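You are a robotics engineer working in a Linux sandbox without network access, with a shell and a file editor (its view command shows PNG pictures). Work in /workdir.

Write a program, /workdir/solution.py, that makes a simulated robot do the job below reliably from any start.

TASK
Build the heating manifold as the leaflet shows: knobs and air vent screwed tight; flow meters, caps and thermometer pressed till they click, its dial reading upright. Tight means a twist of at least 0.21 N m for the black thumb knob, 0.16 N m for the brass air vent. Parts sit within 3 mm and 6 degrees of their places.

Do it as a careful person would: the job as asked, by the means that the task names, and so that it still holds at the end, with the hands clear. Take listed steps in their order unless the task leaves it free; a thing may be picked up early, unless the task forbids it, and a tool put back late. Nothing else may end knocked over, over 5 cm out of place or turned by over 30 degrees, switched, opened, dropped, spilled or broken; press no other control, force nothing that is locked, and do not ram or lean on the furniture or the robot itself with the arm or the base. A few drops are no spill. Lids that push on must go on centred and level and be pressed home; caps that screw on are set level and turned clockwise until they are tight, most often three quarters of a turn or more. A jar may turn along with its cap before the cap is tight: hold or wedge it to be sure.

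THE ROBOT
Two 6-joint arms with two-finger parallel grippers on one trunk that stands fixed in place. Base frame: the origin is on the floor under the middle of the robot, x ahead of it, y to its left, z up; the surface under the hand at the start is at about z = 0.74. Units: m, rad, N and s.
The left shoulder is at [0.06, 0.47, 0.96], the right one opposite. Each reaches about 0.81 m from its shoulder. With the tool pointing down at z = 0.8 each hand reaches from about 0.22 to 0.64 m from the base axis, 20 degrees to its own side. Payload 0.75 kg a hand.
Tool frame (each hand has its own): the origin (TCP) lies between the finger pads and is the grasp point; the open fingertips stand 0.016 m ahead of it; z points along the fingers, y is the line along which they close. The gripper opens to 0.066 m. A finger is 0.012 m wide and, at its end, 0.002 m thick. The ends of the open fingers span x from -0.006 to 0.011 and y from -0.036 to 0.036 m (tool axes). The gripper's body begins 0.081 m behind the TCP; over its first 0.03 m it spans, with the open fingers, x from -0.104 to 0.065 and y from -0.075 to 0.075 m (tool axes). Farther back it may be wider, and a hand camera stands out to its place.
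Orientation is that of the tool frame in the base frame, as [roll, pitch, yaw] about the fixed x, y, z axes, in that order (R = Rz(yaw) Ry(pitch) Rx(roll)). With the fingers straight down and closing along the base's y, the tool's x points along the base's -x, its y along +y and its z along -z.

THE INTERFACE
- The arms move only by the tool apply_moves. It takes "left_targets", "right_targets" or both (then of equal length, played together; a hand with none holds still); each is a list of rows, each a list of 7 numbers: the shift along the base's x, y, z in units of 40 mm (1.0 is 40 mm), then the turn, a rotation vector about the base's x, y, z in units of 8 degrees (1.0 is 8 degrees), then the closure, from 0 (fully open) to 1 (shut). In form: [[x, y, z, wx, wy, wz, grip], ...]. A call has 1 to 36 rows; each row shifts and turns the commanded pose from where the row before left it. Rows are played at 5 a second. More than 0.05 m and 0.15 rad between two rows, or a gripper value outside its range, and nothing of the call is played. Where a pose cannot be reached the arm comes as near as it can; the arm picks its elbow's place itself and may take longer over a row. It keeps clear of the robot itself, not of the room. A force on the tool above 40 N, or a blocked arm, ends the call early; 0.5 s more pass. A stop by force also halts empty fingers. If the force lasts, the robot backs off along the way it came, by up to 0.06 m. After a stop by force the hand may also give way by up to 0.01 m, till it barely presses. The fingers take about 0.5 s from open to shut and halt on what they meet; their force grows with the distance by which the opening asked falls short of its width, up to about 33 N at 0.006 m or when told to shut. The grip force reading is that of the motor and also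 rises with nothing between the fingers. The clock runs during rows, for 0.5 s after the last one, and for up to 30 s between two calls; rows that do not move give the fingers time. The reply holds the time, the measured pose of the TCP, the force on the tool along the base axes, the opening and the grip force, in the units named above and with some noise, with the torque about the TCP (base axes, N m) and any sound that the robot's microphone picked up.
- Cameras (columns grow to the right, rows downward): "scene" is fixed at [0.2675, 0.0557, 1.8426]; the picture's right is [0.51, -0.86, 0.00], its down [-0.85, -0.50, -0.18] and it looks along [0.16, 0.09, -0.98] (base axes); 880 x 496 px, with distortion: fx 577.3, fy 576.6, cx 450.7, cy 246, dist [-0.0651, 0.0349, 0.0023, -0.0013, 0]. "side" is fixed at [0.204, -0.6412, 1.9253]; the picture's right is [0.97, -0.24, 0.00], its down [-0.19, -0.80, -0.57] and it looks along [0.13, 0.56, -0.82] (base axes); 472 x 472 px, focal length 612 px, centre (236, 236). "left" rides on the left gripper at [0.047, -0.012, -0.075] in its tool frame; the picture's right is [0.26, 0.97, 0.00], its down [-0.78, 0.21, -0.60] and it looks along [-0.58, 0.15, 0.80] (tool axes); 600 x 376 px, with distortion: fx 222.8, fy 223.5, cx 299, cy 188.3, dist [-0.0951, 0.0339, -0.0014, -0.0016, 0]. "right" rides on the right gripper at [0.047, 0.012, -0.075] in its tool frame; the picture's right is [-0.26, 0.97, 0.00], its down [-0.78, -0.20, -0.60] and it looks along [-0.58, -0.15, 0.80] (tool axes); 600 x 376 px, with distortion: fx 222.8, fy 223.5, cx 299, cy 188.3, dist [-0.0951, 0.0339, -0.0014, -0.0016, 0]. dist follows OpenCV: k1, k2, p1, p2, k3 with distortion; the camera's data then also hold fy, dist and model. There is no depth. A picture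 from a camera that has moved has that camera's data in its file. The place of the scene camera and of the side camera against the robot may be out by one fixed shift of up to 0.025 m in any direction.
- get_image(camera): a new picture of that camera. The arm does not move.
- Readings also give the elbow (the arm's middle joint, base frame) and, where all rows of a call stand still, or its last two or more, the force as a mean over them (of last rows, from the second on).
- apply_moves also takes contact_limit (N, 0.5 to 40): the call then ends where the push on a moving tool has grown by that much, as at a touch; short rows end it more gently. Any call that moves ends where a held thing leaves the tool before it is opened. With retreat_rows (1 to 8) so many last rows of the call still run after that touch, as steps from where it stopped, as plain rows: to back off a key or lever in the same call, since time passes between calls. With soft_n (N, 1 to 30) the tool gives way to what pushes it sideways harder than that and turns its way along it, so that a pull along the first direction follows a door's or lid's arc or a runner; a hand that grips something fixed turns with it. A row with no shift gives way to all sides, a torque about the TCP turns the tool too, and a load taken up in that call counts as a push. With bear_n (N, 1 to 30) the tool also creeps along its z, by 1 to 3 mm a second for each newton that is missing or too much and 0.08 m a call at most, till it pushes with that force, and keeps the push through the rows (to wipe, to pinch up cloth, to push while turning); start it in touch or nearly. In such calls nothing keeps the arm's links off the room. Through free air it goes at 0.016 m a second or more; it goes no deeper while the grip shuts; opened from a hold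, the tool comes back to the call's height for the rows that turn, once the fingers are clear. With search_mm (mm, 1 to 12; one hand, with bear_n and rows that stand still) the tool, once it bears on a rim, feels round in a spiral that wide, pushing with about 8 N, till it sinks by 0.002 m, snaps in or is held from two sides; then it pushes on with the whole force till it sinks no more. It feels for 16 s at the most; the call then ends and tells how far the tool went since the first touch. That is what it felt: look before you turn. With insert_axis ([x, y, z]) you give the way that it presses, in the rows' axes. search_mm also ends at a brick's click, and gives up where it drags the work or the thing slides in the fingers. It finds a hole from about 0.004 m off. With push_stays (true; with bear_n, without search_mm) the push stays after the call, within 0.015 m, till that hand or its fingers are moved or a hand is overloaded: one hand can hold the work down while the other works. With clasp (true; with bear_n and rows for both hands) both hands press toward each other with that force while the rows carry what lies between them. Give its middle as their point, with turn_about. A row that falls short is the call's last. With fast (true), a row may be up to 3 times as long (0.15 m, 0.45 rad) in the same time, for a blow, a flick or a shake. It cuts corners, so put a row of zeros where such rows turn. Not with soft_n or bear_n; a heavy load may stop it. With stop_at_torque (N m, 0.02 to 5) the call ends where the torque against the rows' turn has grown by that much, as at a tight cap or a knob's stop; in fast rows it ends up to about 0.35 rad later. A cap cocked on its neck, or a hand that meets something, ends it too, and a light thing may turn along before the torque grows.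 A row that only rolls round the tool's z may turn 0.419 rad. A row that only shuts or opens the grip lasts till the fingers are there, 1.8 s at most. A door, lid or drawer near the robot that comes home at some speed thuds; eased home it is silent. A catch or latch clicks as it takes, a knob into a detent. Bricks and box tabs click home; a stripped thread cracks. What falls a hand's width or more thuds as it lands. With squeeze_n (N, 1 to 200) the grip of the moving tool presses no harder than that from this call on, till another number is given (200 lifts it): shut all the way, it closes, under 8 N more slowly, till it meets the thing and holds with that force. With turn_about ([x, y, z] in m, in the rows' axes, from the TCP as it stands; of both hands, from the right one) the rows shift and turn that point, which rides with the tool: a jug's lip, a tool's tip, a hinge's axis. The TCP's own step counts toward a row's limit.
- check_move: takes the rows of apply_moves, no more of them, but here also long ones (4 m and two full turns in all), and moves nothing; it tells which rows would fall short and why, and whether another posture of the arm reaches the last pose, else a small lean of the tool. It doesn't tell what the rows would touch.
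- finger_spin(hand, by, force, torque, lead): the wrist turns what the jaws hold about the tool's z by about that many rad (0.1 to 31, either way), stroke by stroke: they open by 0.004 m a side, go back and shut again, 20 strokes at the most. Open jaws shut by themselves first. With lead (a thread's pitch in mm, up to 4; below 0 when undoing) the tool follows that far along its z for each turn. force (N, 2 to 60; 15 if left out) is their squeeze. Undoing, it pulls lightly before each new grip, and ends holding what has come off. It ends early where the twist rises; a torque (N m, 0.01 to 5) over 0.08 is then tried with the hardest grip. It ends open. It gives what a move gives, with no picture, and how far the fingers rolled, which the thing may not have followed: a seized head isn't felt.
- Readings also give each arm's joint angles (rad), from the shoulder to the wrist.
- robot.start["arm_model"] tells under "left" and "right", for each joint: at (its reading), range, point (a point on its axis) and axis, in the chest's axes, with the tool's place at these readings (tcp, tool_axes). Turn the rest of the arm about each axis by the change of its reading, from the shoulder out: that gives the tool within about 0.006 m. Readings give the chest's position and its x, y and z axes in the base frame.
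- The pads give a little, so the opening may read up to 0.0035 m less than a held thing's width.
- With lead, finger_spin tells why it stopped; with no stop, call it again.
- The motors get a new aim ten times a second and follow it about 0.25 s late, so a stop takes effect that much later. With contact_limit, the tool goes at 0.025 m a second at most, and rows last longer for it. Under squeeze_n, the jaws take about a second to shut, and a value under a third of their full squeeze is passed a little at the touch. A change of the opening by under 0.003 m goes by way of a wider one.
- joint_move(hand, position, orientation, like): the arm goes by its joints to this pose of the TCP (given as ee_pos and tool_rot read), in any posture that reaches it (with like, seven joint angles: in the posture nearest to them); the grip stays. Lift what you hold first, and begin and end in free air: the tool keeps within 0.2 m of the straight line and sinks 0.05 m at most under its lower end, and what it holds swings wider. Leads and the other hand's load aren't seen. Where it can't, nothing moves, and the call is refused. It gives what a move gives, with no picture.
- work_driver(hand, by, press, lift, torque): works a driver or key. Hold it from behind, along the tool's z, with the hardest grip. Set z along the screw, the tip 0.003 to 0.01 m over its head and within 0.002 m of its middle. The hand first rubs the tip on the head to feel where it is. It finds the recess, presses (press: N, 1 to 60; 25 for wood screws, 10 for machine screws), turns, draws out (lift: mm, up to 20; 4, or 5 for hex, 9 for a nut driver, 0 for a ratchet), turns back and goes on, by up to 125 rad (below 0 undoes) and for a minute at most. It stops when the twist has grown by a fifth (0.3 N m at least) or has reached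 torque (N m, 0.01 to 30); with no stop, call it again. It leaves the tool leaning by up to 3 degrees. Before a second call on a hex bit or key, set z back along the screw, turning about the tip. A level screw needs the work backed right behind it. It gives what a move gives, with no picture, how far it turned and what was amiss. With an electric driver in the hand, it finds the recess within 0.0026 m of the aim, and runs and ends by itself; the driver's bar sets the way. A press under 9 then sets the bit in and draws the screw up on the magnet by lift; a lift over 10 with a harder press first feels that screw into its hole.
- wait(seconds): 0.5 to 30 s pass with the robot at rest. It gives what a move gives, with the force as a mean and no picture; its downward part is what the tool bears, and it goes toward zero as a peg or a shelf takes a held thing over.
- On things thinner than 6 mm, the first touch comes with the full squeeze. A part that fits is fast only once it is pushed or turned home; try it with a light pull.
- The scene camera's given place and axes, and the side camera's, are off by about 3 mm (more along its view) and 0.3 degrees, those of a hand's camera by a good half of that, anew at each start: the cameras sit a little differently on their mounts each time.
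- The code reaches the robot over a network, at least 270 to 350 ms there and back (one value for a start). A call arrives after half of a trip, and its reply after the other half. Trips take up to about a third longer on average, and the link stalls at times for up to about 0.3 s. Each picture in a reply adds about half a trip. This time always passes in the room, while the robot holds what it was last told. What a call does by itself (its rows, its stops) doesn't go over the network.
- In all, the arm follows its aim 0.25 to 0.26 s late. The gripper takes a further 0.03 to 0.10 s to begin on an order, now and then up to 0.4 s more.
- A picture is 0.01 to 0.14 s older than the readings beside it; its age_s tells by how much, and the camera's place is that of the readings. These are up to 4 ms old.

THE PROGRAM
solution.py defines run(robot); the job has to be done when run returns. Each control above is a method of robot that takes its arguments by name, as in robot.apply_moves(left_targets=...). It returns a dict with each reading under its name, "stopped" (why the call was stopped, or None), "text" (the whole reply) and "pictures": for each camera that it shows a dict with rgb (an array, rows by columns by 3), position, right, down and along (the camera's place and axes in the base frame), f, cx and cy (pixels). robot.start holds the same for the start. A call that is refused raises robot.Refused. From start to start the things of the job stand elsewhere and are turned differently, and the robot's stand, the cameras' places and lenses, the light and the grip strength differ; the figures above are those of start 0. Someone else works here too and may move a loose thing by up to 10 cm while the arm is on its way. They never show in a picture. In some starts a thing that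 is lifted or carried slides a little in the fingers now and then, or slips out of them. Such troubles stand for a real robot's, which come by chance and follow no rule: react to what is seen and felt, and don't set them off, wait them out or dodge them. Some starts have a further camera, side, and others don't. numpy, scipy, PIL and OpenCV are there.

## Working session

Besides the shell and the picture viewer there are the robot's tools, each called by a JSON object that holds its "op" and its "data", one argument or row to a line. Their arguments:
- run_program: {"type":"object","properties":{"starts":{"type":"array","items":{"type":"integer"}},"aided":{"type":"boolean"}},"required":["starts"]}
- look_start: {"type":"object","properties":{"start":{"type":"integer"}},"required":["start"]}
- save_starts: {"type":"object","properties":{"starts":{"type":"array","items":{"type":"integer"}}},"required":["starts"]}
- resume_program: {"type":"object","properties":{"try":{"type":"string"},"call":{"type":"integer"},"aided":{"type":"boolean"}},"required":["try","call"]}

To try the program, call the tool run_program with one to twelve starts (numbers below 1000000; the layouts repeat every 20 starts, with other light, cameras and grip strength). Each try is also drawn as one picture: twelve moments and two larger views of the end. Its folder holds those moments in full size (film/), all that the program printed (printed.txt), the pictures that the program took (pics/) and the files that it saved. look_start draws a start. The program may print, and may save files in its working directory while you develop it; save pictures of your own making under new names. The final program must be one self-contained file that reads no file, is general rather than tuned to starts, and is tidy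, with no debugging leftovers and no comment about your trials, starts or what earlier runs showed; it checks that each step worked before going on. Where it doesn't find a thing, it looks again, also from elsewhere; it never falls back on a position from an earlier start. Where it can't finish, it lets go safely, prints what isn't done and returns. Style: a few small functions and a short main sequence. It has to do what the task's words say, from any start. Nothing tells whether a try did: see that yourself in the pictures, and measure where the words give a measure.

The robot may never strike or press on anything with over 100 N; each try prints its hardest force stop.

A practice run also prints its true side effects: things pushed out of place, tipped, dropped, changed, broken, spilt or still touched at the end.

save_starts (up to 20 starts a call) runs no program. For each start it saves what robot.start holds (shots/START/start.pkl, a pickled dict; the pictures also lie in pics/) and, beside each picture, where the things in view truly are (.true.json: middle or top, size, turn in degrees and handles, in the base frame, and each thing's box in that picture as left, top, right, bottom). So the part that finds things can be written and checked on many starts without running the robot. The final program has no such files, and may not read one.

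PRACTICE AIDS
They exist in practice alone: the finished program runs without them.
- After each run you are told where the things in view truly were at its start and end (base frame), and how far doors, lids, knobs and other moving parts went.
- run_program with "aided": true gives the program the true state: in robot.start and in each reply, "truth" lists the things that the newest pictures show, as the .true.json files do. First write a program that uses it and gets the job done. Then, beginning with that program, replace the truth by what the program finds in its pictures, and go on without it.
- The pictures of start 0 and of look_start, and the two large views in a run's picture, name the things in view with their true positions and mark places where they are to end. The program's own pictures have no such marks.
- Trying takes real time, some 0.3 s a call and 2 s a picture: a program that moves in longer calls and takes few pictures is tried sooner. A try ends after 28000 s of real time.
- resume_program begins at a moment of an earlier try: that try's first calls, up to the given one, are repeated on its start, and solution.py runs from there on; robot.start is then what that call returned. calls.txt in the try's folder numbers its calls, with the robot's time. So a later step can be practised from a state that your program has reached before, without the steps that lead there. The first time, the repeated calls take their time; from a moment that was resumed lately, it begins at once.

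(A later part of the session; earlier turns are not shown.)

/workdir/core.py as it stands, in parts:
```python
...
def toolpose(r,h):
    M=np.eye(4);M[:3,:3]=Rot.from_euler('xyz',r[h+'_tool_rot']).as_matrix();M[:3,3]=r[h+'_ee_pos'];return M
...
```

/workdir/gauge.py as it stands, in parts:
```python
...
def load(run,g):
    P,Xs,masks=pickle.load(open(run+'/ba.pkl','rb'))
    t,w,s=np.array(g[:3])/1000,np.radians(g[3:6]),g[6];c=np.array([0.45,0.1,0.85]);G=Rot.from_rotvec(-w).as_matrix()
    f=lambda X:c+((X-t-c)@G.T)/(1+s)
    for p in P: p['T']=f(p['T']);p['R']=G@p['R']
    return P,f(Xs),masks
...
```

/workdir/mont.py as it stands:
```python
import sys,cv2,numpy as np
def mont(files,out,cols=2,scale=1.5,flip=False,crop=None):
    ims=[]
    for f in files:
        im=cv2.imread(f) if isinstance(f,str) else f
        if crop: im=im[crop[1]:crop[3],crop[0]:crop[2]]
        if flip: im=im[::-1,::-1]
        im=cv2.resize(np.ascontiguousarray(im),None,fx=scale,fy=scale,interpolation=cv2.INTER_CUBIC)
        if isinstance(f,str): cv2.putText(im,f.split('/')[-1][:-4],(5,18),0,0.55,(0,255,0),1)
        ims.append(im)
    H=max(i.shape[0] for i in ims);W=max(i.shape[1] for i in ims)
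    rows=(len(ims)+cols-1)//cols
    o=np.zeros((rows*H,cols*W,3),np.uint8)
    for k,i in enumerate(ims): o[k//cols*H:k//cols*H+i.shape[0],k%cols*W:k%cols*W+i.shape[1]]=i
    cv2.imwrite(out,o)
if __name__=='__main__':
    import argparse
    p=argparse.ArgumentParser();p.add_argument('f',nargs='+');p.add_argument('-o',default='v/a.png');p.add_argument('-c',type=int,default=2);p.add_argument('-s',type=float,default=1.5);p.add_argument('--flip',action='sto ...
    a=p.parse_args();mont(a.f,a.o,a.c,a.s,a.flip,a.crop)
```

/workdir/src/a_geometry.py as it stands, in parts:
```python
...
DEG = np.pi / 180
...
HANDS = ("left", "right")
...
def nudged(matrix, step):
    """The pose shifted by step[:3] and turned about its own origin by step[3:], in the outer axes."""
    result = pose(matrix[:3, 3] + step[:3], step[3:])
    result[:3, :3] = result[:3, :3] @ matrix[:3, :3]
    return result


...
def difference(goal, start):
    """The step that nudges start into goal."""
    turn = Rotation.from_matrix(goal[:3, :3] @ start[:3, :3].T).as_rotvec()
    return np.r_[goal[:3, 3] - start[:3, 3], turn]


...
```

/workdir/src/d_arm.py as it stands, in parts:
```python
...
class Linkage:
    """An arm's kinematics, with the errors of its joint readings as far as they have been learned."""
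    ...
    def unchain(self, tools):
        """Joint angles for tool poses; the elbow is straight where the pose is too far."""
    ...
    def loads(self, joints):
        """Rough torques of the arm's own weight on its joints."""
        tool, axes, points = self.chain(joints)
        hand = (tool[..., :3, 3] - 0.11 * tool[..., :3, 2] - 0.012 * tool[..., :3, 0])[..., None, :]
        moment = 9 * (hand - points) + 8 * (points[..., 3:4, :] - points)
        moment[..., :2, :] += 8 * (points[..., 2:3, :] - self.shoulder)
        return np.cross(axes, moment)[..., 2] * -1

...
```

```bash
cd /workdir && head -62 runs/010_start0/printed.txt | cut -c1-170; echo; head -48 runs/010_start20/printed.txt | cut -c1-170 | tail -36; echo; head -48 runs/010_start40/printed.txt | cut -c1-170 | tail -36
```

```text
  travel miss [1.2 2.4 2.6 | 0.1 -1.5 -0.2] [ 0.85  0.7   1.04  0.02  1.16 -0.02]
cal 0.73 0.8 [-5.6 -2.3 1.1 | 1.8 2.8 -0.8]
  travel miss [0.5 0.7 1.4 | -0.6 -1.4 0.3] [ 0.67  0.92  0.71  0.14  1.47 -0.79]
cal 0.7 0.96 [-1.5 0.2 -0.4 | 0.1 0.2 -0.2]
  travel miss [2.7 0.0 -1.6 | 2.5 0.5 -0.1] [ 1.1   0.75  1.08 -0.35  1.09  0.99]
cal 0.69 0.71 [1.8 1.5 2.7 | 0.1 -0.2 0.1]
  travel miss [-0.4 -2.3 -13.3 | -1.0 0.5 1.2] [ 0.24 -0.34  2.05  0.08  1.43 -0.08]
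  travel miss [2.7 -0.7 4.5 | 0.1 -0.2 -0.2] [0.63 0.24 1.81 0.   0.83 0.  ]
cal 0.58 0.66 [2.0 2.7 -2.4 | 0.8 0.2 0.7]
  travel miss [-0.3 -3.0 0.6 | -0.8 0.3 0.7] [ 0.83  0.47  1.52 -0.1   1.11  0.85]
cal 0.56 0.55 [0.8 1.8 0.6 | 0.3 -0.7 0.1]
  travel miss [1.5 3.7 -0.7 | 1.1 -1.6 0.5] [ 0.3   0.36  1.77  0.5   0.85 -1.24]
cal 0.49 0.94 [-2.0 0.3 -2.3 | 0.3 0.1 -0.0]
  travel miss [-0.5 -0.6 -2.2 | -0.0 -0.1 0.2] [ 0.71  0.49  1.8   0.55  0.66 -1.29]
fit supply bar 0.51 0.67 (379.9 111.3 739.4 | lean 0.2 0.1 yaw -1.9) [-1.6 -1.7 -0.6 | -0.1 0.2 0.1]
  settle True 2 [-0.1 -0.4 0.3 | 0.1 0.0 -0.4]
  down [1.1 0.2 -1.2 | 0.0 -0.0 0.0]
  settle True 2 [0.5 -0.7 1.1 | -0.1 0.2 0.1]
fit supply bar 0.41 0.72 (379.7 111.6 739.5 | lean -0.2 -0.2 yaw -1.7) [-0.1 0.4 0.1 | 0.3 -0.4 0.1]
  settle True 0 [0.4 0.6 0.7 | 0.2 -0.2 0.3]
  shut 44.699999999999996 33.3 (array([-4.7,  3.7,  3.6]), [0.17, -0.35, 0.11])
  lift [2.1 -3.5 9.5 | -0.9 -0.7 0.0] 44.699999999999996 (array([  1.6,  -1.5, -13.4]), [-0.14, -0.14, 0.14])
inhand supply bar 0.4 0.72 (377.7 115.5 789.9 | lean 0.3 -1.0 yaw -1.8) [0.6 1.0 -0.4 | -0.1 -0.2 -0.0] w 44.699999999999996
  travel miss [0.6 0.1 4.0 | 0.1 -0.2 -0.7] [ 0.53  1.    0.8   0.4   1.17 -1.13]
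  settle True 1 [0.8 0.3 1.7 | -0.0 -0.2 0.3]
inhand supply bar 0.42 0.72 (563.0 98.7 787.4 | lean 0.3 0.0 yaw -0.4) [-0.2 0.0 -0.0 | 0.0 0.3 -0.0] w 44.699999999999996
ref 0.53 0.11 [-1.8 -1.4 -1.9 | 0.1 -0.1 0.0]
  settle True 3 [0.5 -0.3 1.5 | -0.0 -0.1 0.1]
inhand supply bar 0.41 0.72 (561.4 97.6 781.0 | lean -0.0 -0.1 yaw -0.1) [0.0 -0.0 0.1 | -0.1 0.0 0.0] w 44.699999999999996
ref 0.55 0.11 [-1.6 -0.8 -1.3 | 0.1 -0.3 -0.1]
  settle True 4 [-0.4 -0.4 -0.3 | 0.0 -0.1 0.0]
lower 8 [2.0 -0.5 16.1 | -0.4 -0.7 0.2] (array([ 4. , -1.7, -3.2]), [0.15, 0.17, -0.11])
lower -3 [4.5 -1.4 11.8 | -0.9 -1.5 -0.2] (array([-0.8,  2.4,  7.6]), [0.41, 0.21, -0.07])
  travel miss [2.3 -2.8 -10.1 | -0.4 1.0 0.3] [ 1.06  0.52  1.65  0.06  0.82 -0.48]
fit return bar 0.52 0.71 (296.0 46.6 740.0 | lean -0.1 0.2 yaw 3.8) [-1.5 -2.4 -0.0 | -0.2 -0.1 -0.2]
  settle True 1 [-1.3 -0.9 -0.6 | 0.4 0.4 -0.2]
  down [-0.6 -1.0 -0.7 | 0.0 0.2 -0.2]
  settle True 3 [-0.3 0.3 0.8 | -0.2 0.4 -0.4]
fit return bar 0.43 0.71 (295.6 46.9 740.1 | lean -0.4 0.1 yaw 3.8) [-0.4 0.3 0.2 | 0.1 -0.2 0.1]
  settle True 4 [0.7 0.3 1.6 | -0.1 -0.1 0.1]
  shut 44.699999999999996 33.1 (array([-1.6,  2.7, -0.7]), [-0.28, -0.07, 0.02])
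  lift [2.3 -3.3 8.5 | -0.9 -0.6 0.2] 44.699999999999996 (array([  1.6,  -2.3, -12.9]), [-0.26, -0.06, 0.05])
inhand return bar 0.44 0.72 (292.4 50.6 791.7 | lean 0.2 -0.6 yaw 3.5) [-0.4 1.1 -0.3 | -0.2 -0.0 -0.0] w 44.699999999999996
  travel miss [2.8 0.0 1.0 | 0.8 -1.0 -0.2] [ 0.68  0.82  1.08  0.14  1.16 -0.92]
  settle True 1 [0.4 1.0 -0.6 | 0.1 0.3 0.3]
inhand return bar 0.44 0.72 (489.7 97.9 787.4 | lean -0.4 0.1 yaw -0.4) [0.1 -0.0 -2.4 | -0.1 -0.1 -0.1] w 44.699999999999996
ref 0.5 0.18 [-1.7 -1.1 -0.8 | 0.0 -0.2 0.2]
  settle True 4 [0.6 0.3 0.4 | -0.0 -0.2 -0.3]
inhand return bar 0.44 0.71 (487.7 97.3 783.1 | lean 0.1 0.1 yaw 0.5) [-0.1 -0.0 -0.1 | -0.0 0.1 0.0] w 44.699999999999996
ref 0.51 0.19 [-1.4 -1.5 -1.4 | -0.0 -0.2 0.2]
  settle True 3 [0.2 -0.2 0.7 | 0.1 -0.1 0.1]
lower 8 [0.4 -0.7 13.9 | -0.3 -0.4 0.1] (array([ 0.7,  0.1, -1.3]), [0.14, 0.15, -0.03])
lower -3 [0.3 -0.2 6.4 | -0.2 -0.2 0.2] (array([-10.8,   9.6,  10.8]), [0.32, 0.37, -0.04])
  travel miss [2.6 1.4 -13.7 | -1.0 1.1 0.4] [ 0.12 -0.38  2.09 -0.05  1.43 -0.2 ]
CALL 86
  travel miss [1.9 2.0 12.0 | 1.2 -0.5 -0.4] [ 0.76  0.68  1.55 -0.6   0.56  1.12]
fit bridge 0.94 0.74 (499.1 -116.5 740.4 | lean -0.0 -0.0 yaw 7.9) [-0.9 2.5 0.4 | 0.0 -0.0 -0.1]
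  settle True 2 [-1.2 -0.9 -0.3 | -0.1 0.1 0.0]
  down [0.9 -1.1 -2.1 | -0.1 0.1 0.1]
  settle False 5 [0.6 0.3 0.6 | 0.2 -0.2 -0.1]
fit bridge 0.84 0.93 (500.1 -116.3 739.7 | lean -0.1 0.0 yaw 7.8) [1.0 0.2 -0.6 | -0.0 -0.1 -0.0]
  settle True 2 [0.2 1.1 0.2 | 0.2 0.1 0.3]

cal 0.59 0.93 [-1.7 -0.4 -1.3 | 0.1 0.1 -0.1]
  travel miss [3.8 -1.2 -1.4 | -0.2 0.2 0.0] [ 0.72  0.49  1.82  0.55  0.65 -1.29]
fit supply bar 0.52 0.73 (387.1 93.8 739.9 | lean -0.3 0.2 yaw -1.9) [5.6 -19.2 -0.1 | -0.2 -0.3 0.1]
  settle True 2 [-1.6 0.9 0.5 | 0.1 0.1 -0.2]
  down [-0.9 1.4 -3.6 | 0.4 0.3 0.0]
  settle False 5 [-1.4 0.1 -0.6 | -0.0 0.4 0.4]
fit supply bar 0.46 0.72 (386.9 94.0 740.3 | lean -0.2 -0.1 yaw -1.8) [-0.2 0.2 0.4 | 0.3 0.1 0.2]
  settle True 1 [1.0 -0.2 -0.8 | -0.1 -0.0 -0.1]
  shut 45.1 23.9 (array([ 5.9, -5.1, -1.6]), [-0.13, 0.25, -0.05])
  lift [4.9 -2.9 10.7 | -1.3 -1.1 0.3] 45.1 (array([  1. ,  -1.6, -13.2]), [0.07, -0.17, 0.09])
inhand supply bar 0.31 0.76 (380.7 102.2 788.5 | lean 0.7 -16.7 yaw -1.5) [-2.0 5.5 -0.9 | 15.7 -0.3 0.2] w 45.1
  travel miss [0.3 -1.8 2.3 | 0.3 -0.5 -0.7] [ 0.45  0.92  1.05  0.77  1.   -1.48]
  settle True 1 [-1.0 -0.2 -1.8 | 0.6 -0.0 -0.3]
inhand supply bar 0.34 0.76 (565.5 100.3 792.4 | lean 0.6 -6.5 yaw -0.2) [-0.8 1.3 1.6 | 7.1 0.8 -0.6] w 45.1
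ref 0.61 0.14 [0.3 -0.9 -0.4 | 0.1 -0.4 -0.1]
  settle True 4 [-0.7 0.4 0.8 | -0.0 0.2 0.0]
inhand supply bar 0.37 0.77 (566.2 98.4 783.3 | lean -1.2 -2.3 yaw -0.0) [0.4 0.5 0.3 | 2.3 -0.6 0.1] w 45.1
ref 0.51 0.16 [-0.2 -0.8 -0.4 | 0.0 -0.3 -0.1]
  settle True 3 [-0.6 -0.5 0.0 | 0.1 -0.0 0.2]
lower 8 [1.5 -0.7 12.2 | -0.3 -0.5 0.2] (array([-1.7,  1.7, -0.5]), [0.13, 0.17, -0.23])
lower -3 [0.9 -0.6 1.9 | -0.7 -0.1 0.4] (array([-8.8,  4.7,  2.9]), [-0.15, 0.01, -0.04])
  travel miss [3.7 -5.7 -9.4 | -0.5 1.0 0.9] [ 1.06  0.51  1.67  0.06  0.81 -0.49]
fit return bar 0.61 0.72 (298.4 47.7 740.2 | lean -0.1 0.3 yaw 3.7) [0.9 -1.3 0.2 | -0.3 -0.1 -0.3]
  settle True 2 [-0.7 0.4 -0.4 | -0.0 -0.0 -0.1]
  down [-0.4 0.8 -2.4 | 0.4 0.1 0.1]
  settle True 2 [-0.1 -0.6 1.1 | -0.2 -0.2 0.1]
fit return bar 0.5 0.72 (298.3 47.9 740.6 | lean -0.2 0.2 yaw 3.8) [-0.1 0.2 0.4 | 0.1 -0.1 0.1]
  settle True 2 [1.2 -0.1 1.0 | -0.1 0.1 -0.0]
  shut 44.8 24.1 (array([-2.7,  4.5,  3.4]), [-0.33, -0.3, -0.02])
  lift [2.3 -2.1 10.3 | -1.3 -0.7 0.2] 44.8 (array([  1.6,  -1.9, -12.7]), [-0.22, -0.05, 0.03])
inhand return bar 0.49 0.72 (295.2 50.6 791.0 | lean 0.5 -0.7 yaw 3.6) [-1.4 0.9 0.5 | -0.2 0.1 0.1] w 44.8
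  travel miss [0.4 0.0 -1.0 | 0.9 -0.8 -0.2] [ 0.68  0.82  1.09  0.14  1.14 -0.92]
  settle True 1 [1.2 0.2 -0.1 | 0.1 0.2 0.2]
inhand return bar 0.47 0.72 (489.7 98.8 788.6 | lean -0.7 0.5 yaw -0.4) [0.2 -0.2 -0.1 | -0.3 -0.4 -0.1] w 44.8
ref 0.61 0.15 [0.3 -0.2 0.2 | 0.0 -0.3 0.1]
  settle True 2 [0.3 -0.1 0.7 | 0.1 -0.0 -0.2]

cal 0.69 0.93 [-3.0 -0.9 -0.9 | -0.0 0.5 -0.4]
  travel miss [2.5 1.2 1.0 | 0.1 0.2 0.2] [ 0.72  0.49  1.82  0.57  0.64 -1.31]
fit supply bar 0.62 0.66 (382.0 112.3 739.6 | lean -0.3 0.1 yaw -2.0) [0.5 -0.7 -0.4 | -0.1 -0.3 0.0]
  settle True 2 [-0.0 0.2 0.2 | 0.1 -0.0 0.3]
  down [-1.1 0.4 -3.2 | 0.5 0.4 0.0]
  settle True 2 [-0.3 0.6 0.5 | -0.1 -0.1 -0.1]
fit supply bar 0.54 0.73 (382.0 112.5 740.4 | lean -0.2 -0.1 yaw -2.0) [0.0 0.1 0.8 | 0.3 0.1 0.0]
  settle True 0 [0.0 -0.5 1.6 | 0.1 -0.0 0.0]
  shut 44.699999999999996 31.1 (array([ 0.7, -0.9, -0.8]), [0.04, -0.06, 0.0])
  lift [3.1 -2.4 8.4 | -0.6 -0.7 0.3] 44.699999999999996 (array([  2.1,  -2.1, -13. ]), [-0.1, -0.08, 0.12])
inhand supply bar 0.55 0.72 (378.4 114.9 792.2 | lean 0.7 -0.5 yaw -2.3) [0.3 -1.3 0.4 | -0.3 0.2 0.0] w 44.699999999999996
  travel miss [1.7 -2.0 3.5 | 0.3 0.0 -0.2] [ 0.53  0.96  0.88  0.39  1.11 -1.17]
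  settle True 2 [-1.5 1.0 -0.1 | -0.1 -0.0 -0.1]
inhand supply bar 0.53 0.72 (565.1 100.4 788.5 | lean 0.3 -0.2 yaw -0.0) [-0.2 0.0 -0.1 | 0.1 0.4 -0.1] w 44.699999999999996
ref 0.73 0.1 [-0.2 -0.4 -0.9 | 0.1 -0.0 0.2]
  settle False 5 [0.0 1.1 -0.8 | 0.2 -0.2 0.0]
inhand supply bar 0.53 0.72 (563.3 99.7 783.6 | lean 0.2 0.1 yaw 0.0) [-0.0 -0.0 0.0 | -0.0 0.0 -0.0] w 44.699999999999996
ref 0.54 0.11 [6.3 -1.8 9.6 | -0.5 -1.4 0.2]
      [48 t=79] apply_moves stopped in row 2 (left hand): the force on the tool passed its limit at 40 N (the readings are from after the stop); the commanded pose is now
  settle False 4 [-0.7 -0.2 4.1 | -0.2 -0.0 -0.1]
lower 8 [-0.2 -0.2 1.7 | -0.4 0.2 -0.3] (array([ 3.1, -0.5, 11.5]), [0.29, -0.04, 0.0])
lower -3 [-0.1 -0.2 1.7 | -0.3 0.1 -0.3] (array([-11.1,   8.6,  13.1]), [-0.19, 0.0, 0.01])
  travel miss [0.7 -3.1 -12.4 | -0.2 0.8 0.4] [ 1.06  0.51  1.66  0.06  0.82 -0.49]
fit return bar 0.65 0.72 (298.4 48.4 740.2 | lean -0.1 0.2 yaw 3.7) [0.9 -0.6 0.2 | -0.2 -0.1 -0.3]
  settle True 1 [1.7 -0.7 2.7 | -0.3 -0.5 -0.2]
  down [-1.0 0.5 -1.9 | 0.1 -0.1 -0.0]
  settle True 3 [-0.6 -0.3 0.6 | 0.0 -0.1 -0.1]
fit return bar 0.55 0.72 (298.5 48.4 740.7 | lean -0.3 0.2 yaw 3.6) [0.1 -0.0 0.5 | 0.0 -0.2 -0.0]
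  settle True 2 [-0.0 0.5 0.5 | -0.0 0.2 0.2]
  shut 44.6 31.4 (array([ 3. , -5.2, -2.1]), [-0.25, 0.07, 0.03])
      [67 t=109] apply_moves stopped in row 8 (left hand): the held thing left the tool; the commanded pose is now the measured one | stopped in row 8 (left hand): the he
  lift [0.4 0.3 1.2 | -0.1 0.0 0.2] 0.0 (array([ 1.2, -0.8, -6. ]), [-0.17, -0.13, -0.01])
inhand return bar 0.17 0.25 (296.0 48.6 797.9 | lean 1.2 7.0 yaw 7.4) [-1.8 -0.6 -1.1 | -6.8 1.8 4.2] w 0.0
  travel miss [-1.6 0.3 2.7 | 0.2 -0.8 -0.0] [ 0.72  0.86  1.    0.02  1.22 -0.92]
  settle True 1 [1.7 -0.0 1.0 | 0.0 -0.2 0.1]
inhand return bar 0.1 0.26 (486.9 98.8 789.7 | lean 2.5 -8.2 yaw -1.1) [-1.3 -2.4 2.3 | 8.2 2.4 -1.2] w 0.0
```

```bash
cd /workdir && ls runs/010_start0 runs/010_start0/film | head -70 | tr '\n' ' '; python3 mont.py runs/010_start0/s01{1,2,3,4}.jpg runs/010_start0/s02{0,1}.jpg -s 1 -o v/a.png
```

```text
runs/010_start0: calls.txt film film.png k0.pkl k1.pkl k2.pkl log.pkl pics printed.txt s001.jpg s002.jpg s003.jpg s004.jpg s005.jpg s006.jpg s007.jpg s008.jpg s009.jpg s010.jpg s011.jpg s012.jpg s013.jpg s014.jpg s015.jpg s016.jpg s017.jpg s018.jpg s019.jpg s020.jpg s021.jpg s022.jpg s023.jpg s024.jpg s025.jpg s026.jpg s027.jpg s028.jpg s029.jpg s030.jpg s031.jpg s032.jpg s033.jpg s034.jpg s035.jpg s036.jpg solution.py  runs/010_start0/film: 00_0s.png 01_23s.png 02_46s.png 03_57s.png 04_80s.png 05_98s.png 06_117s.png 07_142s.png 08_171s.png 09_193s.png 10_229s.png 11_266s.png 
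```

View /workdir/v/a.png

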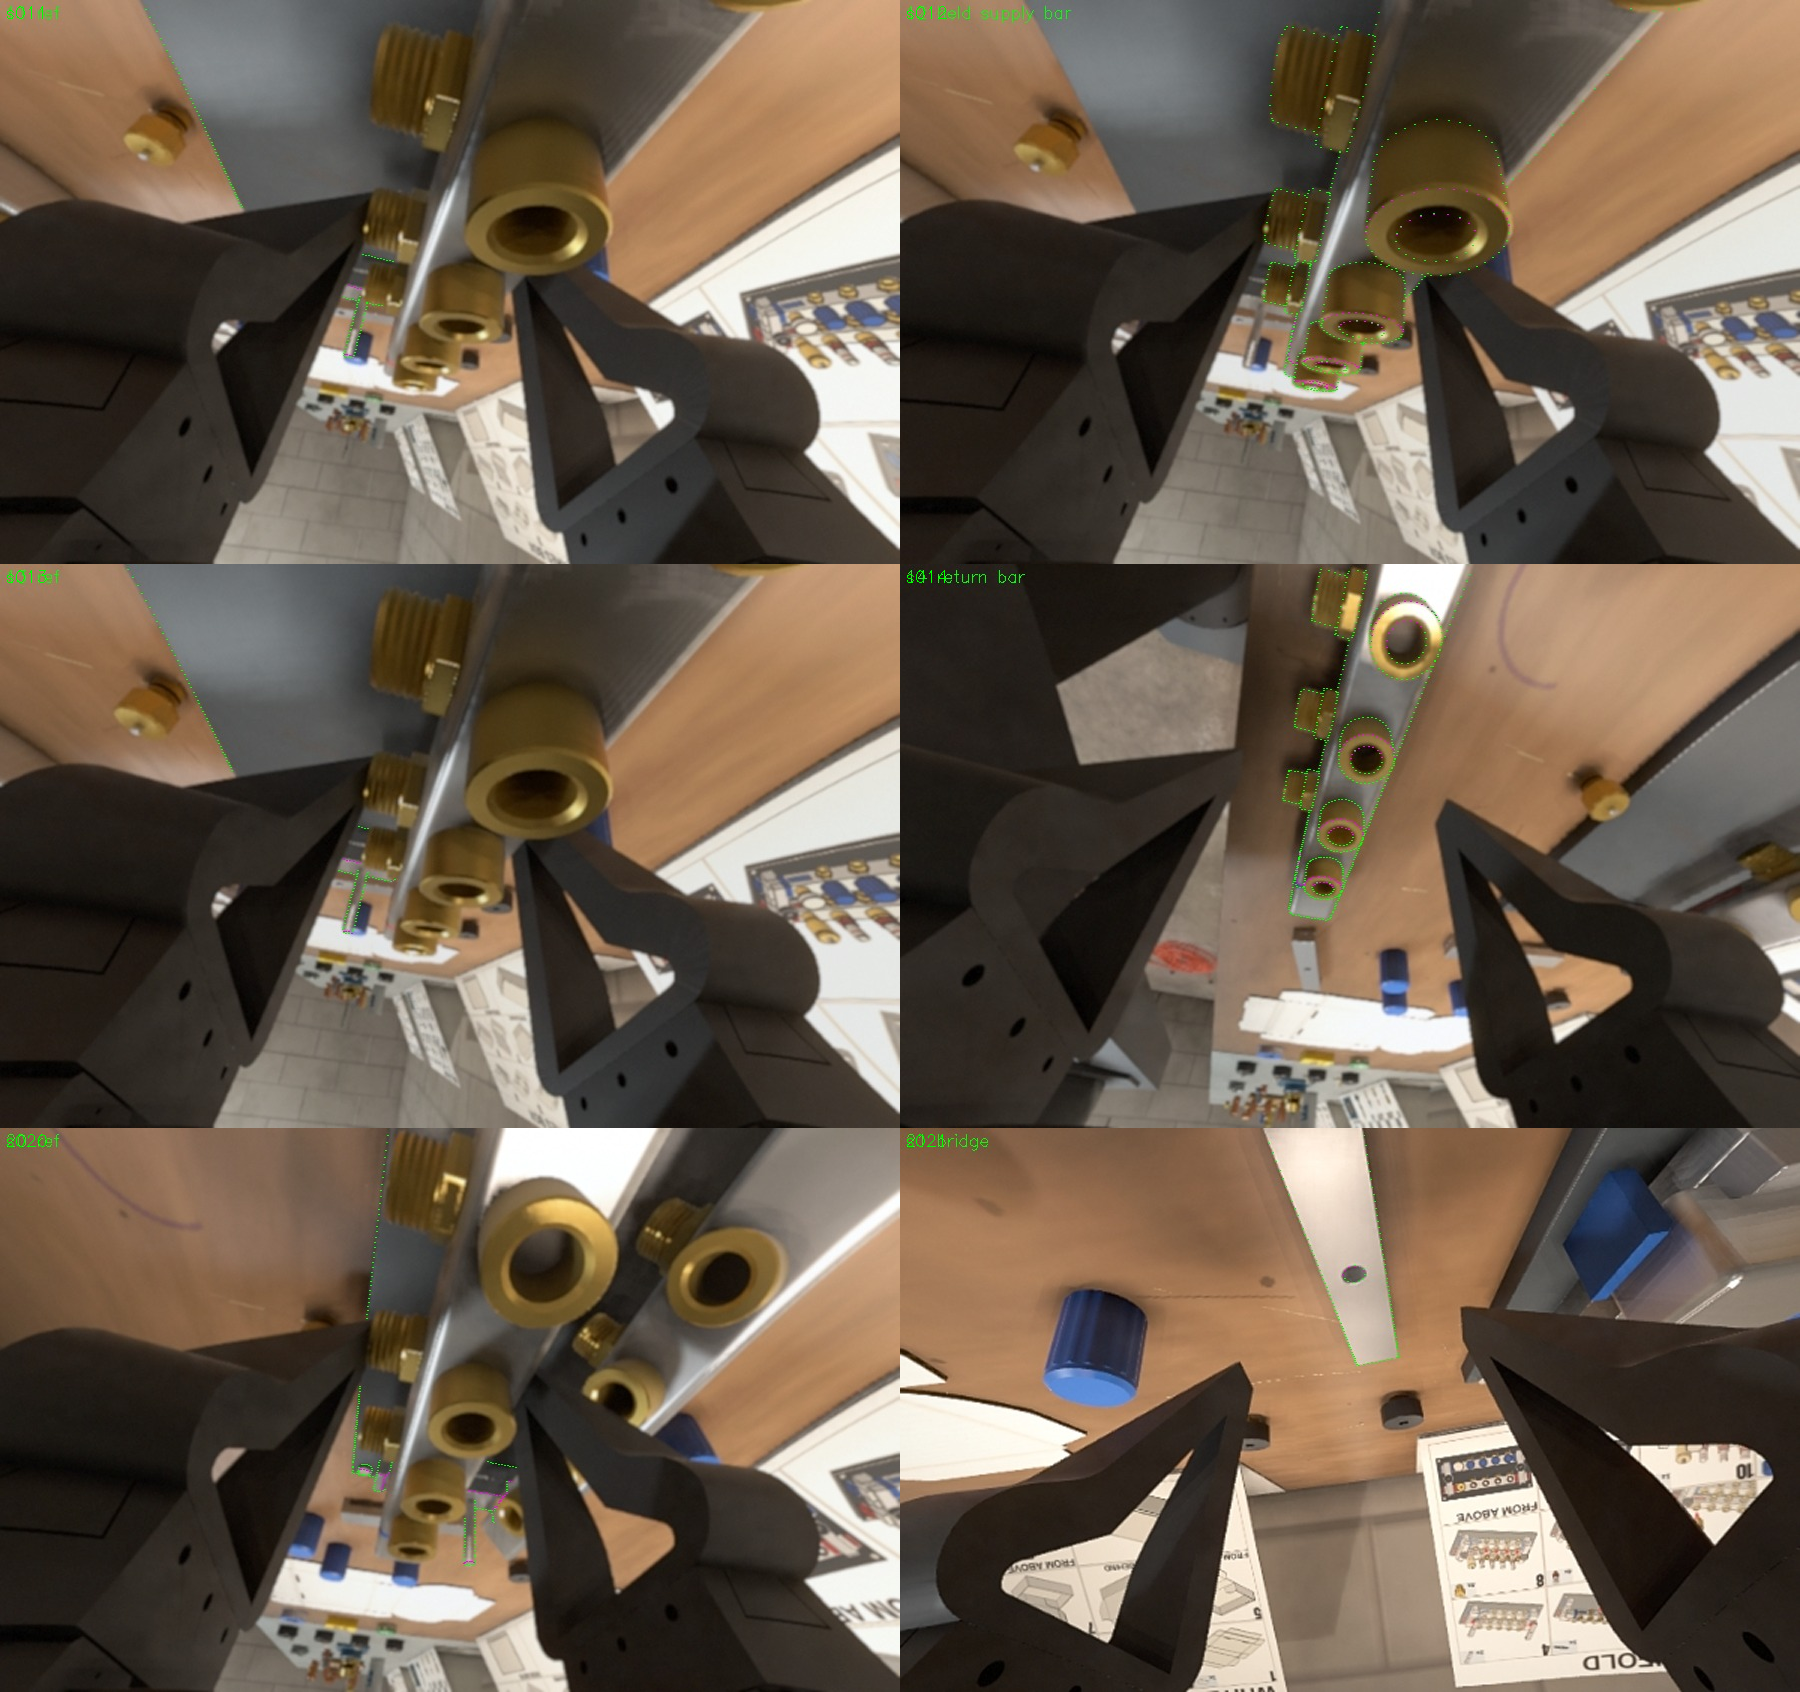

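```bash
cd /workdir && cat plot.py && cat > jl.py <<'E'
from core import *
def joint_log(path,h):
    log=pickle.load(open(path,'rb'));A=Linkage(log[0][2],h);cmd=toolpose(log[0][2],h);out=[];bad=False
    for n,(name,kw,r) in enumerate(log):
        if name!='apply_moves' or h+'_targets' not in kw: continue
        path_=[A.unchain(cmd)]
        for row in kw[h+'_targets']:
            cmd=nudged(cmd,np.r_[np.array(row[:3])*0.04,np.array(row[3:6])*8*DEG]);path_.append(A.unchain(cmd))
        m=toolpose(r,h)
        if r['stopped']: cmd=m.copy()
        q=A.unchain(m)
        out.append(dict(n=n,path=np.array(path_),qc=A.unchain(cmd),q=q,load=A.loads(q),w=r[h+'_gripper_width'],F=np.array(r[h+'_ft_force']),M=np.array(r[h+'_moment']),stopped=r['stopped'],rows=len(kw[h+'_targets']),tool=m))
    return out
if __name__=='__main__':
    import sys
    o=joint_log(sys.argv[1],sys.argv[2]);last=o[0]['q']
    for e in o:
        print('%3d r%2d w%2.0f'%(e['n'],e['rows'],e['w']*1000),'dq',' '.join('%6.0f'%x for x in (e['q']-last)*1000),' defl',' '.join('%5.1f'%x for x in (e['qc']-e['q'])*1000),' load %.1f %.1f'%tuple(e['load'][1:3]),'F',e['F'],'S' if e['stopped'] else '');last=e['q']
E
python3 jl.py runs/010_start0/log.pkl left | cut -c1-150
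```

```text
import cv2,numpy as np
def plot(series,w=600,h=400,title=''):
    im=np.full((h,w,3),255,np.uint8);X=np.concatenate([s[0] for s in series]);Y=np.concatenate([s[1] for s in series])
    x0,x1,y0,y1=X.min(),X.max(),Y.min(),Y.max();C=[(255,0,0),(0,0,255),(0,160,0),(200,0,200),(0,140,200),(90,90,90)]
    for k,(x,y) in enumerate(series):
        p=np.c_[20+(np.array(x)-x0)/(x1-x0+1e-12)*(w-40),h-20-(np.array(y)-y0)/(y1-y0+1e-12)*(h-50)].astype(np.int32)
        cv2.polylines(im,[p],False,C[k%6],1,cv2.LINE_AA)
        for q in p: cv2.circle(im,tuple(map(int,q)),2,C[k%6],-1)
    cv2.putText(im,'%s x %.3g..%.3g y %.3g..%.3g'%(title,x0,x1,y0,y1),(5,18),0,0.5,(0,0,0));return im
 12 r 1 w66 dq      0      0      0      0      0      0  defl  -0.1  -2.0   2.0  -0.2  -2.0  -0.1  load 5.2 5.2 F [-0.5 -0.2 -0.3] 
 13 r12 w66 dq    517    434      9      3   -714   -109  defl   1.7  11.0 -15.9  -0.9  10.6  -5.0  load 8.1 4.8 F [-0.9  0.5  3.2] 
 15 r 1 w66 dq     -0      1     -1      0      0     -0  defl   1.8   9.5 -15.4  -1.0  10.5  -4.8  load 8.1 4.8 F [-0.8  0.7  2.8] 
 16 r10 w66 dq    195    230   -291   -102    279    846  defl   1.6  14.6 -18.6   7.3  12.0   2.1  load 9.5 4.8 F [ 0.2 -0.6  3.6] 
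 18 r 1 w66 dq      0    -19    -41     -0     71      4  defl   1.1 -21.0 -16.8  13.0   3.3  -7.9  load 9.5 4.9 F [ 2.1 -1.5 -4.9] 
 19 r21 w66 dq   -527    -89    289    599   -329  -2093  defl  -0.6   5.1 -11.2 -16.4   4.7  15.8  load 8.6 4.5 F [ 0.2 -0.2  3.6] 
 21 r 3 w66 dq     -3    -97   -108    -73    191    122  defl   2.1 -20.2 -17.4 -16.6  -0.8  11.5  load 8.4 5.0 F [ 2.4 -0.7 -5.1] 
 22 r15 w66 dq    418    228    134    122   -373   -177  defl   7.4   2.2   2.5 -13.3 -16.5  12.4  load 9.0 4.1 F [ 1.  -0.2  3.9] 
 24 r 3 w66 dq      2     38      9     34    -40    -36  defl   9.6   3.0   1.7  -9.7 -18.4  13.9  load 9.0 3.9 F [ 1.2 -0.7  4.2] 
 25 r 2 w66 dq      4     -0      2      8     -8      4  defl  10.1   4.1  -7.0 -14.9 -12.3  15.6  load 9.0 3.9 F [-0.6  1.6  1.6] 
 26 r 4 w66 dq      2     79      0     71    -60    -91  defl   8.2   7.2  -7.9 -13.0 -14.4  10.6  load 9.2 3.6 F [-0.3  1.8  4.3] 
 27 r 2 w66 dq     -2      4      1      3     -1    -10  defl   2.1   7.7 -12.1 -15.9 -14.3  19.0  load 9.2 3.6 F [-3.9  1.7  3.1] 
 28 r 2 w66 dq      1      1      0     -2     -5      4  defl   1.4   7.7 -16.4 -20.9  -7.3  25.6  load 9.2 3.6 F [-5.4  3.2  4.1] 
 30 r 1 w53 dq     -1      0     -1      7      0     -2  defl   2.5   7.2 -15.1 -27.8  -7.8  27.7  load 9.2 3.6 F [-2.   2.1  3.7] 
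 31 r 1 w45 dq     -1      1     -4     -9      5     10  defl   3.1   5.8 -11.6 -19.0 -13.0  17.3  load 9.2 3.6 F [-5.3  4.1  4.6] 
 32 r 8 w45 dq     -1   -120     -5   -128    118    151  defl   4.4 -35.7 -20.4 -15.1  -8.3  16.2  load 9.0 4.1 F [  1.3  -1.8 -12.9] 
 34 r 4 w45 dq     -0   -147    -84   -118    203    157  defl   4.5 -36.8 -22.3 -12.9  -3.8  17.4  load 8.7 4.7 F [  1.5  -2.4 -12.6] 
 35 r20 w45 dq   -188    649   -919    -21    291    -24  defl   2.4  -8.5 -12.8  -0.7  -4.4  -3.1  load 12.3 5.2 F [ 0.2  0.1 -2.2] 
 36 r 2 w45 dq     -0     24     -5      4    -10    -25  defl   1.9 -15.0 -10.5  -1.7 -10.2   0.3  load 12.3 5.2 F [-1.8  0.1 -2.5] 
 38 r 2 w45 dq      5     -2     28     -2    -32     -3  defl   6.5 -46.6  -9.7  -7.0  -6.6   2.1  load 12.3 5.1 F [ 19.4 -10.9 -10.2] 
 39 r 2 w45 dq     -0     -1      1      1      2     -2  defl   6.7 -53.6 -12.2  -8.8 -10.2   7.5  load 12.3 5.1 F [  7.6  -4.3 -12.5] 
 40 r 2 w45 dq     -0     -2      2     -0     -6     -0  defl   7.2 -54.1 -16.6 -10.4  -8.8  10.7  load 12.3 5.1 F [ 16.9  -9.8 -12.2] 
 42 r 2 w45 dq     -5     -1      2      0     -6     -2  defl   4.3 -59.7 -10.8 -11.6  -6.7   7.2  load 12.3 5.1 F [ 25.4 -13.  -12.5] 
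 43 r 2 w45 dq      9     -1      0     -5      0      3  defl   6.4 -61.8 -12.5  -9.7  -0.2   8.1  load 12.3 5.1 F [ 19.6  -9.9 -13.5] 
 44 r 2 w45 dq     -3     -1     -2      1     14      3  defl   0.2 -63.5 -12.0  -5.1 -10.1   2.7  load 12.3 5.1 F [ 12.5  -8.3 -14. ] 
 45 r 2 w45 dq     -2     -0     -2      1     -6     -4  defl   1.5 -64.9  -7.1  -5.8 -16.3   2.6  load 12.3 5.1 F [ 15.3  -9.3 -12.8] 
 46 r 6 w45 dq      1     -1     19      4    -33    -10  defl   7.8 -22.2   1.8  -4.1 -17.1  -1.8  load 12.3 5.1 F [ 4.3 -2.4 -4. ] 
 47 r 7 w45 dq     -2      7      5     10    -22    -22  defl  10.2   3.0  -8.0  -8.4 -10.2   8.6  load 12.3 5.1 F [-0.8  2.4  8.1] 
 48 r 1 w56 dq      0     -0      1      3      0     -2  defl  10.1   3.1  -8.8 -11.4 -10.6  10.1  load 12.3 5.1 F [-0.2 -0.1 -0.4] 
 49 r 6 w56 dq      3    -51    -55    -25     99     53  defl   6.8 -39.4  -9.0 -13.1  -3.8  10.0  load 12.3 5.2 F [ 3.  -1.1 -5.7] 
 50 r 1 w66 dq      0     -3      4     -1     -4      0  defl   6.3 -36.5 -13.3 -11.9   0.4   9.6  load 12.3 5.2 F [-1.6  0.9 -0.1] 
 51 r 5 w66 dq     -0     54   -452    -29    374    151  defl   6.4 -32.1  40.4 -17.4 -25.2   1.4  load 12.4 5.2 F [-9.6  6.7  0. ] 
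 52 r23 w66 dq    519   -502   1308   -301   -715    511  defl   4.8   3.3  -2.0 -13.3  -2.5  15.0  load 9.4 4.4 F [ 0.7 -0.4  3.2] 
 54 r 3 w66 dq     -5     55      1     28    -65    -22  defl  -0.7   5.2  -9.8 -12.1   7.7  11.8  load 9.6 4.3 F [-0.9  0.   3.7] 
 55 r 4 w66 dq      2     75      3      7    -71    -11  defl   5.9   7.8 -12.4  -8.0  10.3   8.0  load 9.7 4.0 F [-0.5 -0.6  4. ] 
 56 r 2 w66 dq      0      5     -1     10     10    -13  defl   6.2   6.4 -16.8 -12.9   5.7  15.5  load 9.7 4.0 F [-3.7  5.7  2.3] 
 57 r 2 w66 dq     -1      0     -2      1     -5     -2  defl   7.3  -2.4 -19.3 -23.5   2.4  26.8  load 9.7 4.0 F [-3.2  4.2 -0.1] 
 58 r 2 w66 dq      4      0     -3    -20     -4     29  defl   4.0 -12.3 -18.9 -10.2   5.4   7.4  load 9.8 4.0 F [ 3.4 -3.4 -2.8] 
 60 r 2 w66 dq     -5     -7      1     11     -2    -15  defl   0.2 -23.4  -8.3  -8.3   6.3   6.3  load 9.8 4.0 F [ 4.9 -9.2 -6. ] 
 61 r 2 w66 dq      0     -1      8     -1      0     -4  defl   9.3  -6.6 -11.9 -15.6   9.4  15.3  load 9.7 4.0 F [ 1.6 -3.3 -2.1] 
 62 r 2 w66 dq      4      7     -3     -0      2      5  defl   8.7   4.8 -17.4 -18.6   8.9  17.9  load 9.7 4.0 F [-3.4  6.2  2.6] 
 63 r 2 w66 dq      1      1     -3     -2     -0      2  defl   4.6 -18.5 -16.3 -20.4   6.7  18.8  load 9.8 4.0 F [-0.6  1.5 -3.4] 
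 64 r 1 w53 dq     -1     -1     -1     -0      2     -0  defl   5.2 -17.1 -15.6 -20.3   4.6  19.2  load 9.8 4.0 F [-0.5  2.5 -2.7] 
 65 r 1 w45 dq     -1     -0     -1      0      1     -2  defl   5.8 -17.1 -14.8 -20.6   3.6  20.9  load 9.8 4.0 F [-1.4  3.1 -1.2] 
 66 r 9 w45 dq      0   -107    -15    -15    140     18  defl   5.6 -36.5 -26.8 -19.9   8.5  22.2  load 9.6 4.4 F [  1.5  -3.5 -11.9] 
 68 r 4 w45 dq     -0   -122   -102    -23    221     32  defl   6.0 -34.5 -28.2  -9.3   9.9  11.5  load 9.4 4.9 F [  2.7  -3.  -11.6] 
 69 r13 w45 dq   -373    396   -455     91    103   -461  defl   5.2  -7.3 -15.7 -11.1   0.4   9.8  load 11.5 5.0 F [-1.   1.5 -1.8] 
 70 r 2 w45 dq      7     22      4    -24    -35      0  defl   8.5  -5.4 -19.8 -13.5   5.3  14.0  load 11.5 4.9 F [ 1.  -0.9 -2. ] 
 72 r 2 w45 dq      0      6      2     -1      1      7  defl   8.8  -8.7  -9.6 -11.3  -3.0  15.4  load 11.5 4.9 F [-0.8 -0.2 -1.7] 
 73 r 2 w45 dq      2     -1     12     -1    -12      1  defl   9.1 -10.8 -19.6 -10.8   3.5  18.1  load 11.5 4.9 F [ 3.6 -1.7 -4.7] 
 74 r 2 w45 dq      1      1     -8      1      8      4  defl   8.2  -7.8 -27.3  -8.0   4.4  17.4  load 11.5 4.9 F [-10.3   8.3  -4.7] 
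 75 r 2 w45 dq     -0      0     -2      1      0      6  defl   2.5 -12.2 -27.7  -8.9   1.1   8.9  load 11.5 4.9 F [-10.5   8.7  -4.8] 
 77 r 2 w45 dq     -2      1     -5     -1     -2     -4  defl   2.2 -29.8 -12.6 -14.6  -3.4   4.2  load 11.5 4.9 F [ 4.  -3.5 -7.3] 
 78 r 2 w45 dq      2     -2     10     -3     -6    -11  defl   8.5 -39.7 -18.2 -13.3   0.3  12.1  load 11.5 4.9 F [ 13.1 -10.8  -9.2] 
 79 r 2 w45 dq     -0      0     -2      3      1      5  defl   9.4 -40.4 -26.6 -12.0   4.7  18.3  load 11.5 4.9 F [  4.8  -5.7 -10. ] 
 80 r 6 w45 dq      1      4     12     -0    -26      1  defl   8.6  -1.6 -19.7 -12.7   1.6  14.6  load 11.5 4.9 F [ 0.   0.1 -1.1] 
 81 r 7 w45 dq     -1     13      1      1    -10     -1  defl   4.8  15.4 -24.9 -10.8  -9.2  10.5  load 11.5 4.9 F [-12.   10.9  11.5] 
 82 r 1 w56 dq     -1     -0      0      2     -1     -2  defl   5.4  15.5 -25.2 -12.7  -7.8  12.1  load 11.5 4.9 F [ 4.6 -4.1  0.4] 
 83 r 6 w56 dq      0    -55    -55     -6    106     13  defl   5.4 -28.5 -19.3 -18.4   1.6  17.1  load 11.5 5.0 F [ 1.2 -0.9 -6.5] 
 84 r 1 w66 dq      0     -0     -5     -3      5     12  defl   5.1 -28.4 -14.1 -15.3  -3.7   5.1  load 11.5 5.1 F [ 0.5 -0.9 -5.1] 
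 85 r 7 w66 dq      0     26   -571    -11    540     67  defl   4.8  -8.5   3.7  -9.3  -7.9   3.3  load 11.7 5.1 F [-11.7  10.   -4.2] 
 86 r26 w66 dq   -567  -1215   1616   -149   -297    620  defl  -1.4  -1.0   0.8  -6.7  -5.4   5.2  load 3.8 5.2 F [ 6.2 -1.1  2.4] 
```

```bash
cd /workdir && cat > /tmp/a.py <<'E'
from jl import *
import glob,os
rows=[]
for p in sorted(glob.glob('runs/*/log.pkl')):
  try: log=pickle.load(open(p,'rb'))
  except Exception as e: print(p,e);continue
  for h in HANDS:
    A=Linkage(log[0][2],h);last=None;lastname=None
    for name,kw,r in log:
        if name=='get_image':
            continue
        T=toolpose(r,h);q=A.unchain(T)
        if last is not None and name in('apply_moves','wait'):
            t=kw.get(h+'_targets')
            kind='idle' if t is None else 'zero' if not np.any(np.array(t)[:,:6]) else None
            if name=='wait':kind='wait'
            if kind: rows.append((p,kind,q[2],*(q-last[1])*1000,*(difference(T,last[0])*1000)))
        last=(T,q)
for kind in('idle','zero','wait'):
  for lo,hi in((0,1.0),(1.0,1.4),(1.4,3)):
    X=np.array([r[3:] for r in rows if r[1]==kind and lo<r[2]<=hi])
    if len(X): print(kind,lo,hi,len(X),np.sqrt((X**2).mean(0)).round(1),'med',np.median(abs(X),0).round(1))
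E
python3 - < /tmp/a.py; python3 - <<'E'
import pickle
log=pickle.load(open('/workdir/runs/010_start0/log.pkl','rb'))
print(log[46][1]);print(log[46][2]['text']);print(log[46][2].keys())
E
```

```text
{'left_targets': [[-0.10422009689013967, 0.021440645393345364, -0.4712553247425588, 0.09101239496802993, 0.15076237150396993, -0.01515511717967712, 1.0], [-0.07135981708631112, -0.01773438034784365, -0.28666349317741924, 0.03752878573366815, 0.057683356786499794, -0.022851482040022745, 1.0], [-0.01489641755475224, -0.014753640707925245, -0.08742097762501344, 0.0003843297566340044, -0.003051632410581684, -0.008629530752259121, 1.0], [0.0, 0.0, 0.0, 0.0, 0.0, 0.0, 1.0], [0.0, 0.0, 0.0, 0.0, 0.0, 0.0, 1.0], [0.0, 0.0, 0.0, 0.0, 0.0, 0.0, 1.0]]}
clock: 81.7
left_ee_pos: [0.5556, 0.0959, 0.8012]
left_tool_rot: [3.14, 0.419, 1.587]
left_ft_force: [4.3, -2.4, -4.0]
left_mean force: [3.98, -1.67, -3.23]
left_moment: [0.15, 0.17, -0.11]
left_gripper_width: 0.0447
left_grip_force: 33.4
left_joint angles: [0.536, 1.016, 0.0, 0.838, 0.398, 1.091, -1.171]
left_elbow: [0.3084, 0.3251, 1.0662]
right_ee_pos: [0.301, -0.396, 1.0227]
right_tool_rot: [3.061, 0.014, -2.822]
right_ft_force: [1.1, 0.8, -0.3]
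right_mean force: [0.79, 0.41, -0.04]
right_moment: [0.0, 0.02, -0.03]
right_gripper_width: 0.0661
right_grip_force: 0.0
right_joint angles: [0.234, -0.351, 0.0, 2.056, 0.082, 1.429, -0.098]
right_elbow: [0.0132, -0.4798, 1.2612]
left joints allow a turn about the tool's z of: [1.745, -4.189]
chest position: [0.0001, 0.0, 0.9599]
chest axes: [[1.0, 0.0, -0.0001], [0.0, 1.0, 0.0], [0.0001, 0.0, 1.0]]
dict_keys(['stopped', 'text', 'clock', 'left_ee_pos', 'left_tool_rot', 'left_ft_force', 'left_mean force', 'left_moment', 'left_gripper_width', 'left_grip_force', 'left_joint angles', 'left_elbow', 'right_ee_pos', 'right_tool_rot', 'right_ft_force', 'right_mean force', 'right_moment', 'right_gripper_width', 'right_grip_force', 'right_joint angles', 'right_elbow', "left joints allow a turn about the tool's z of", 'chest position', 'chest axes', 'pictures'])Traceback (most recent call last):
  File "<stdin>", line 8, in <module>
KeyError: 2
```

```bash
cd /workdir && sed -i 's/  for h in HANDS:/  if isinstance(log[0],dict): continue\n  for h in HANDS:/' /tmp/a.py && python3 - < /tmp/a.py
```

```text
Traceback (most recent call last):
  File "<stdin>", line 13, in <module>
  File "/workdir/core.py", line 37, in toolpose
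    M=np.eye(4);M[:3,:3]=Rot.from_euler('xyz',r[h+'_tool_rot']).as_matrix();M[:3,3]=r[h+'_ee_pos'];return M
                                              ~^^^^^^^^^^^^^^^
KeyError: 'left_tool_rot'
```

```bash
cd /workdir && sed -i "s/if name=='get_image':/if 'left_tool_rot' not in r:/" /tmp/a.py && python3 - < /tmp/a.py
```

```text
Traceback (most recent call last):
  File "<stdin>", line 9, in <module>
  File "<string>", line 436, in __init__
KeyError: 'arm_model'
```

```bash
cd /workdir && sed -i "s/if isinstance(log\[0\],dict): continue/if isinstance(log[0],dict) or 'arm_model' not in log[0][2]: continue/" /tmp/a.py && python3 - < /tmp/a.py
```

```text
idle 1.4 3 599 [0.3 0.4 0.4 0.3 0.5 0.6 0.1 0.1 0.1 0.3 0.5 0.5] med [0. 0. 0. 0. 0. 0. 0. 0. 0. 0. 0. 0.]
zero 0 1.0 18 [4.7 9.9 5.2 4.  8.1 4.4 1.4 2.8 6.7 5.1 9.1 8.3] med [0.4 0.6 2.1 1.8 4.7 1.9 0.4 0.3 0.7 2.  2.2 1.6]
zero 1.0 1.4 16 [0.6 1.6 2.3 3.4 2.5 5.  0.4 0.3 1.1 2.3 2.2 3.4] med [0.3 0.4 1.2 1.8 1.6 1.8 0.2 0.1 0.1 1.8 1.2 1. ]
zero 1.4 3 30 [2.2 1.  2.1 5.4 3.5 7.  1.  1.  0.4 4.5 2.1 5.8] med [0.5 0.7 1.1 1.4 1.4 3.  0.2 0.4 0.2 2.  1.4 1.5]
```

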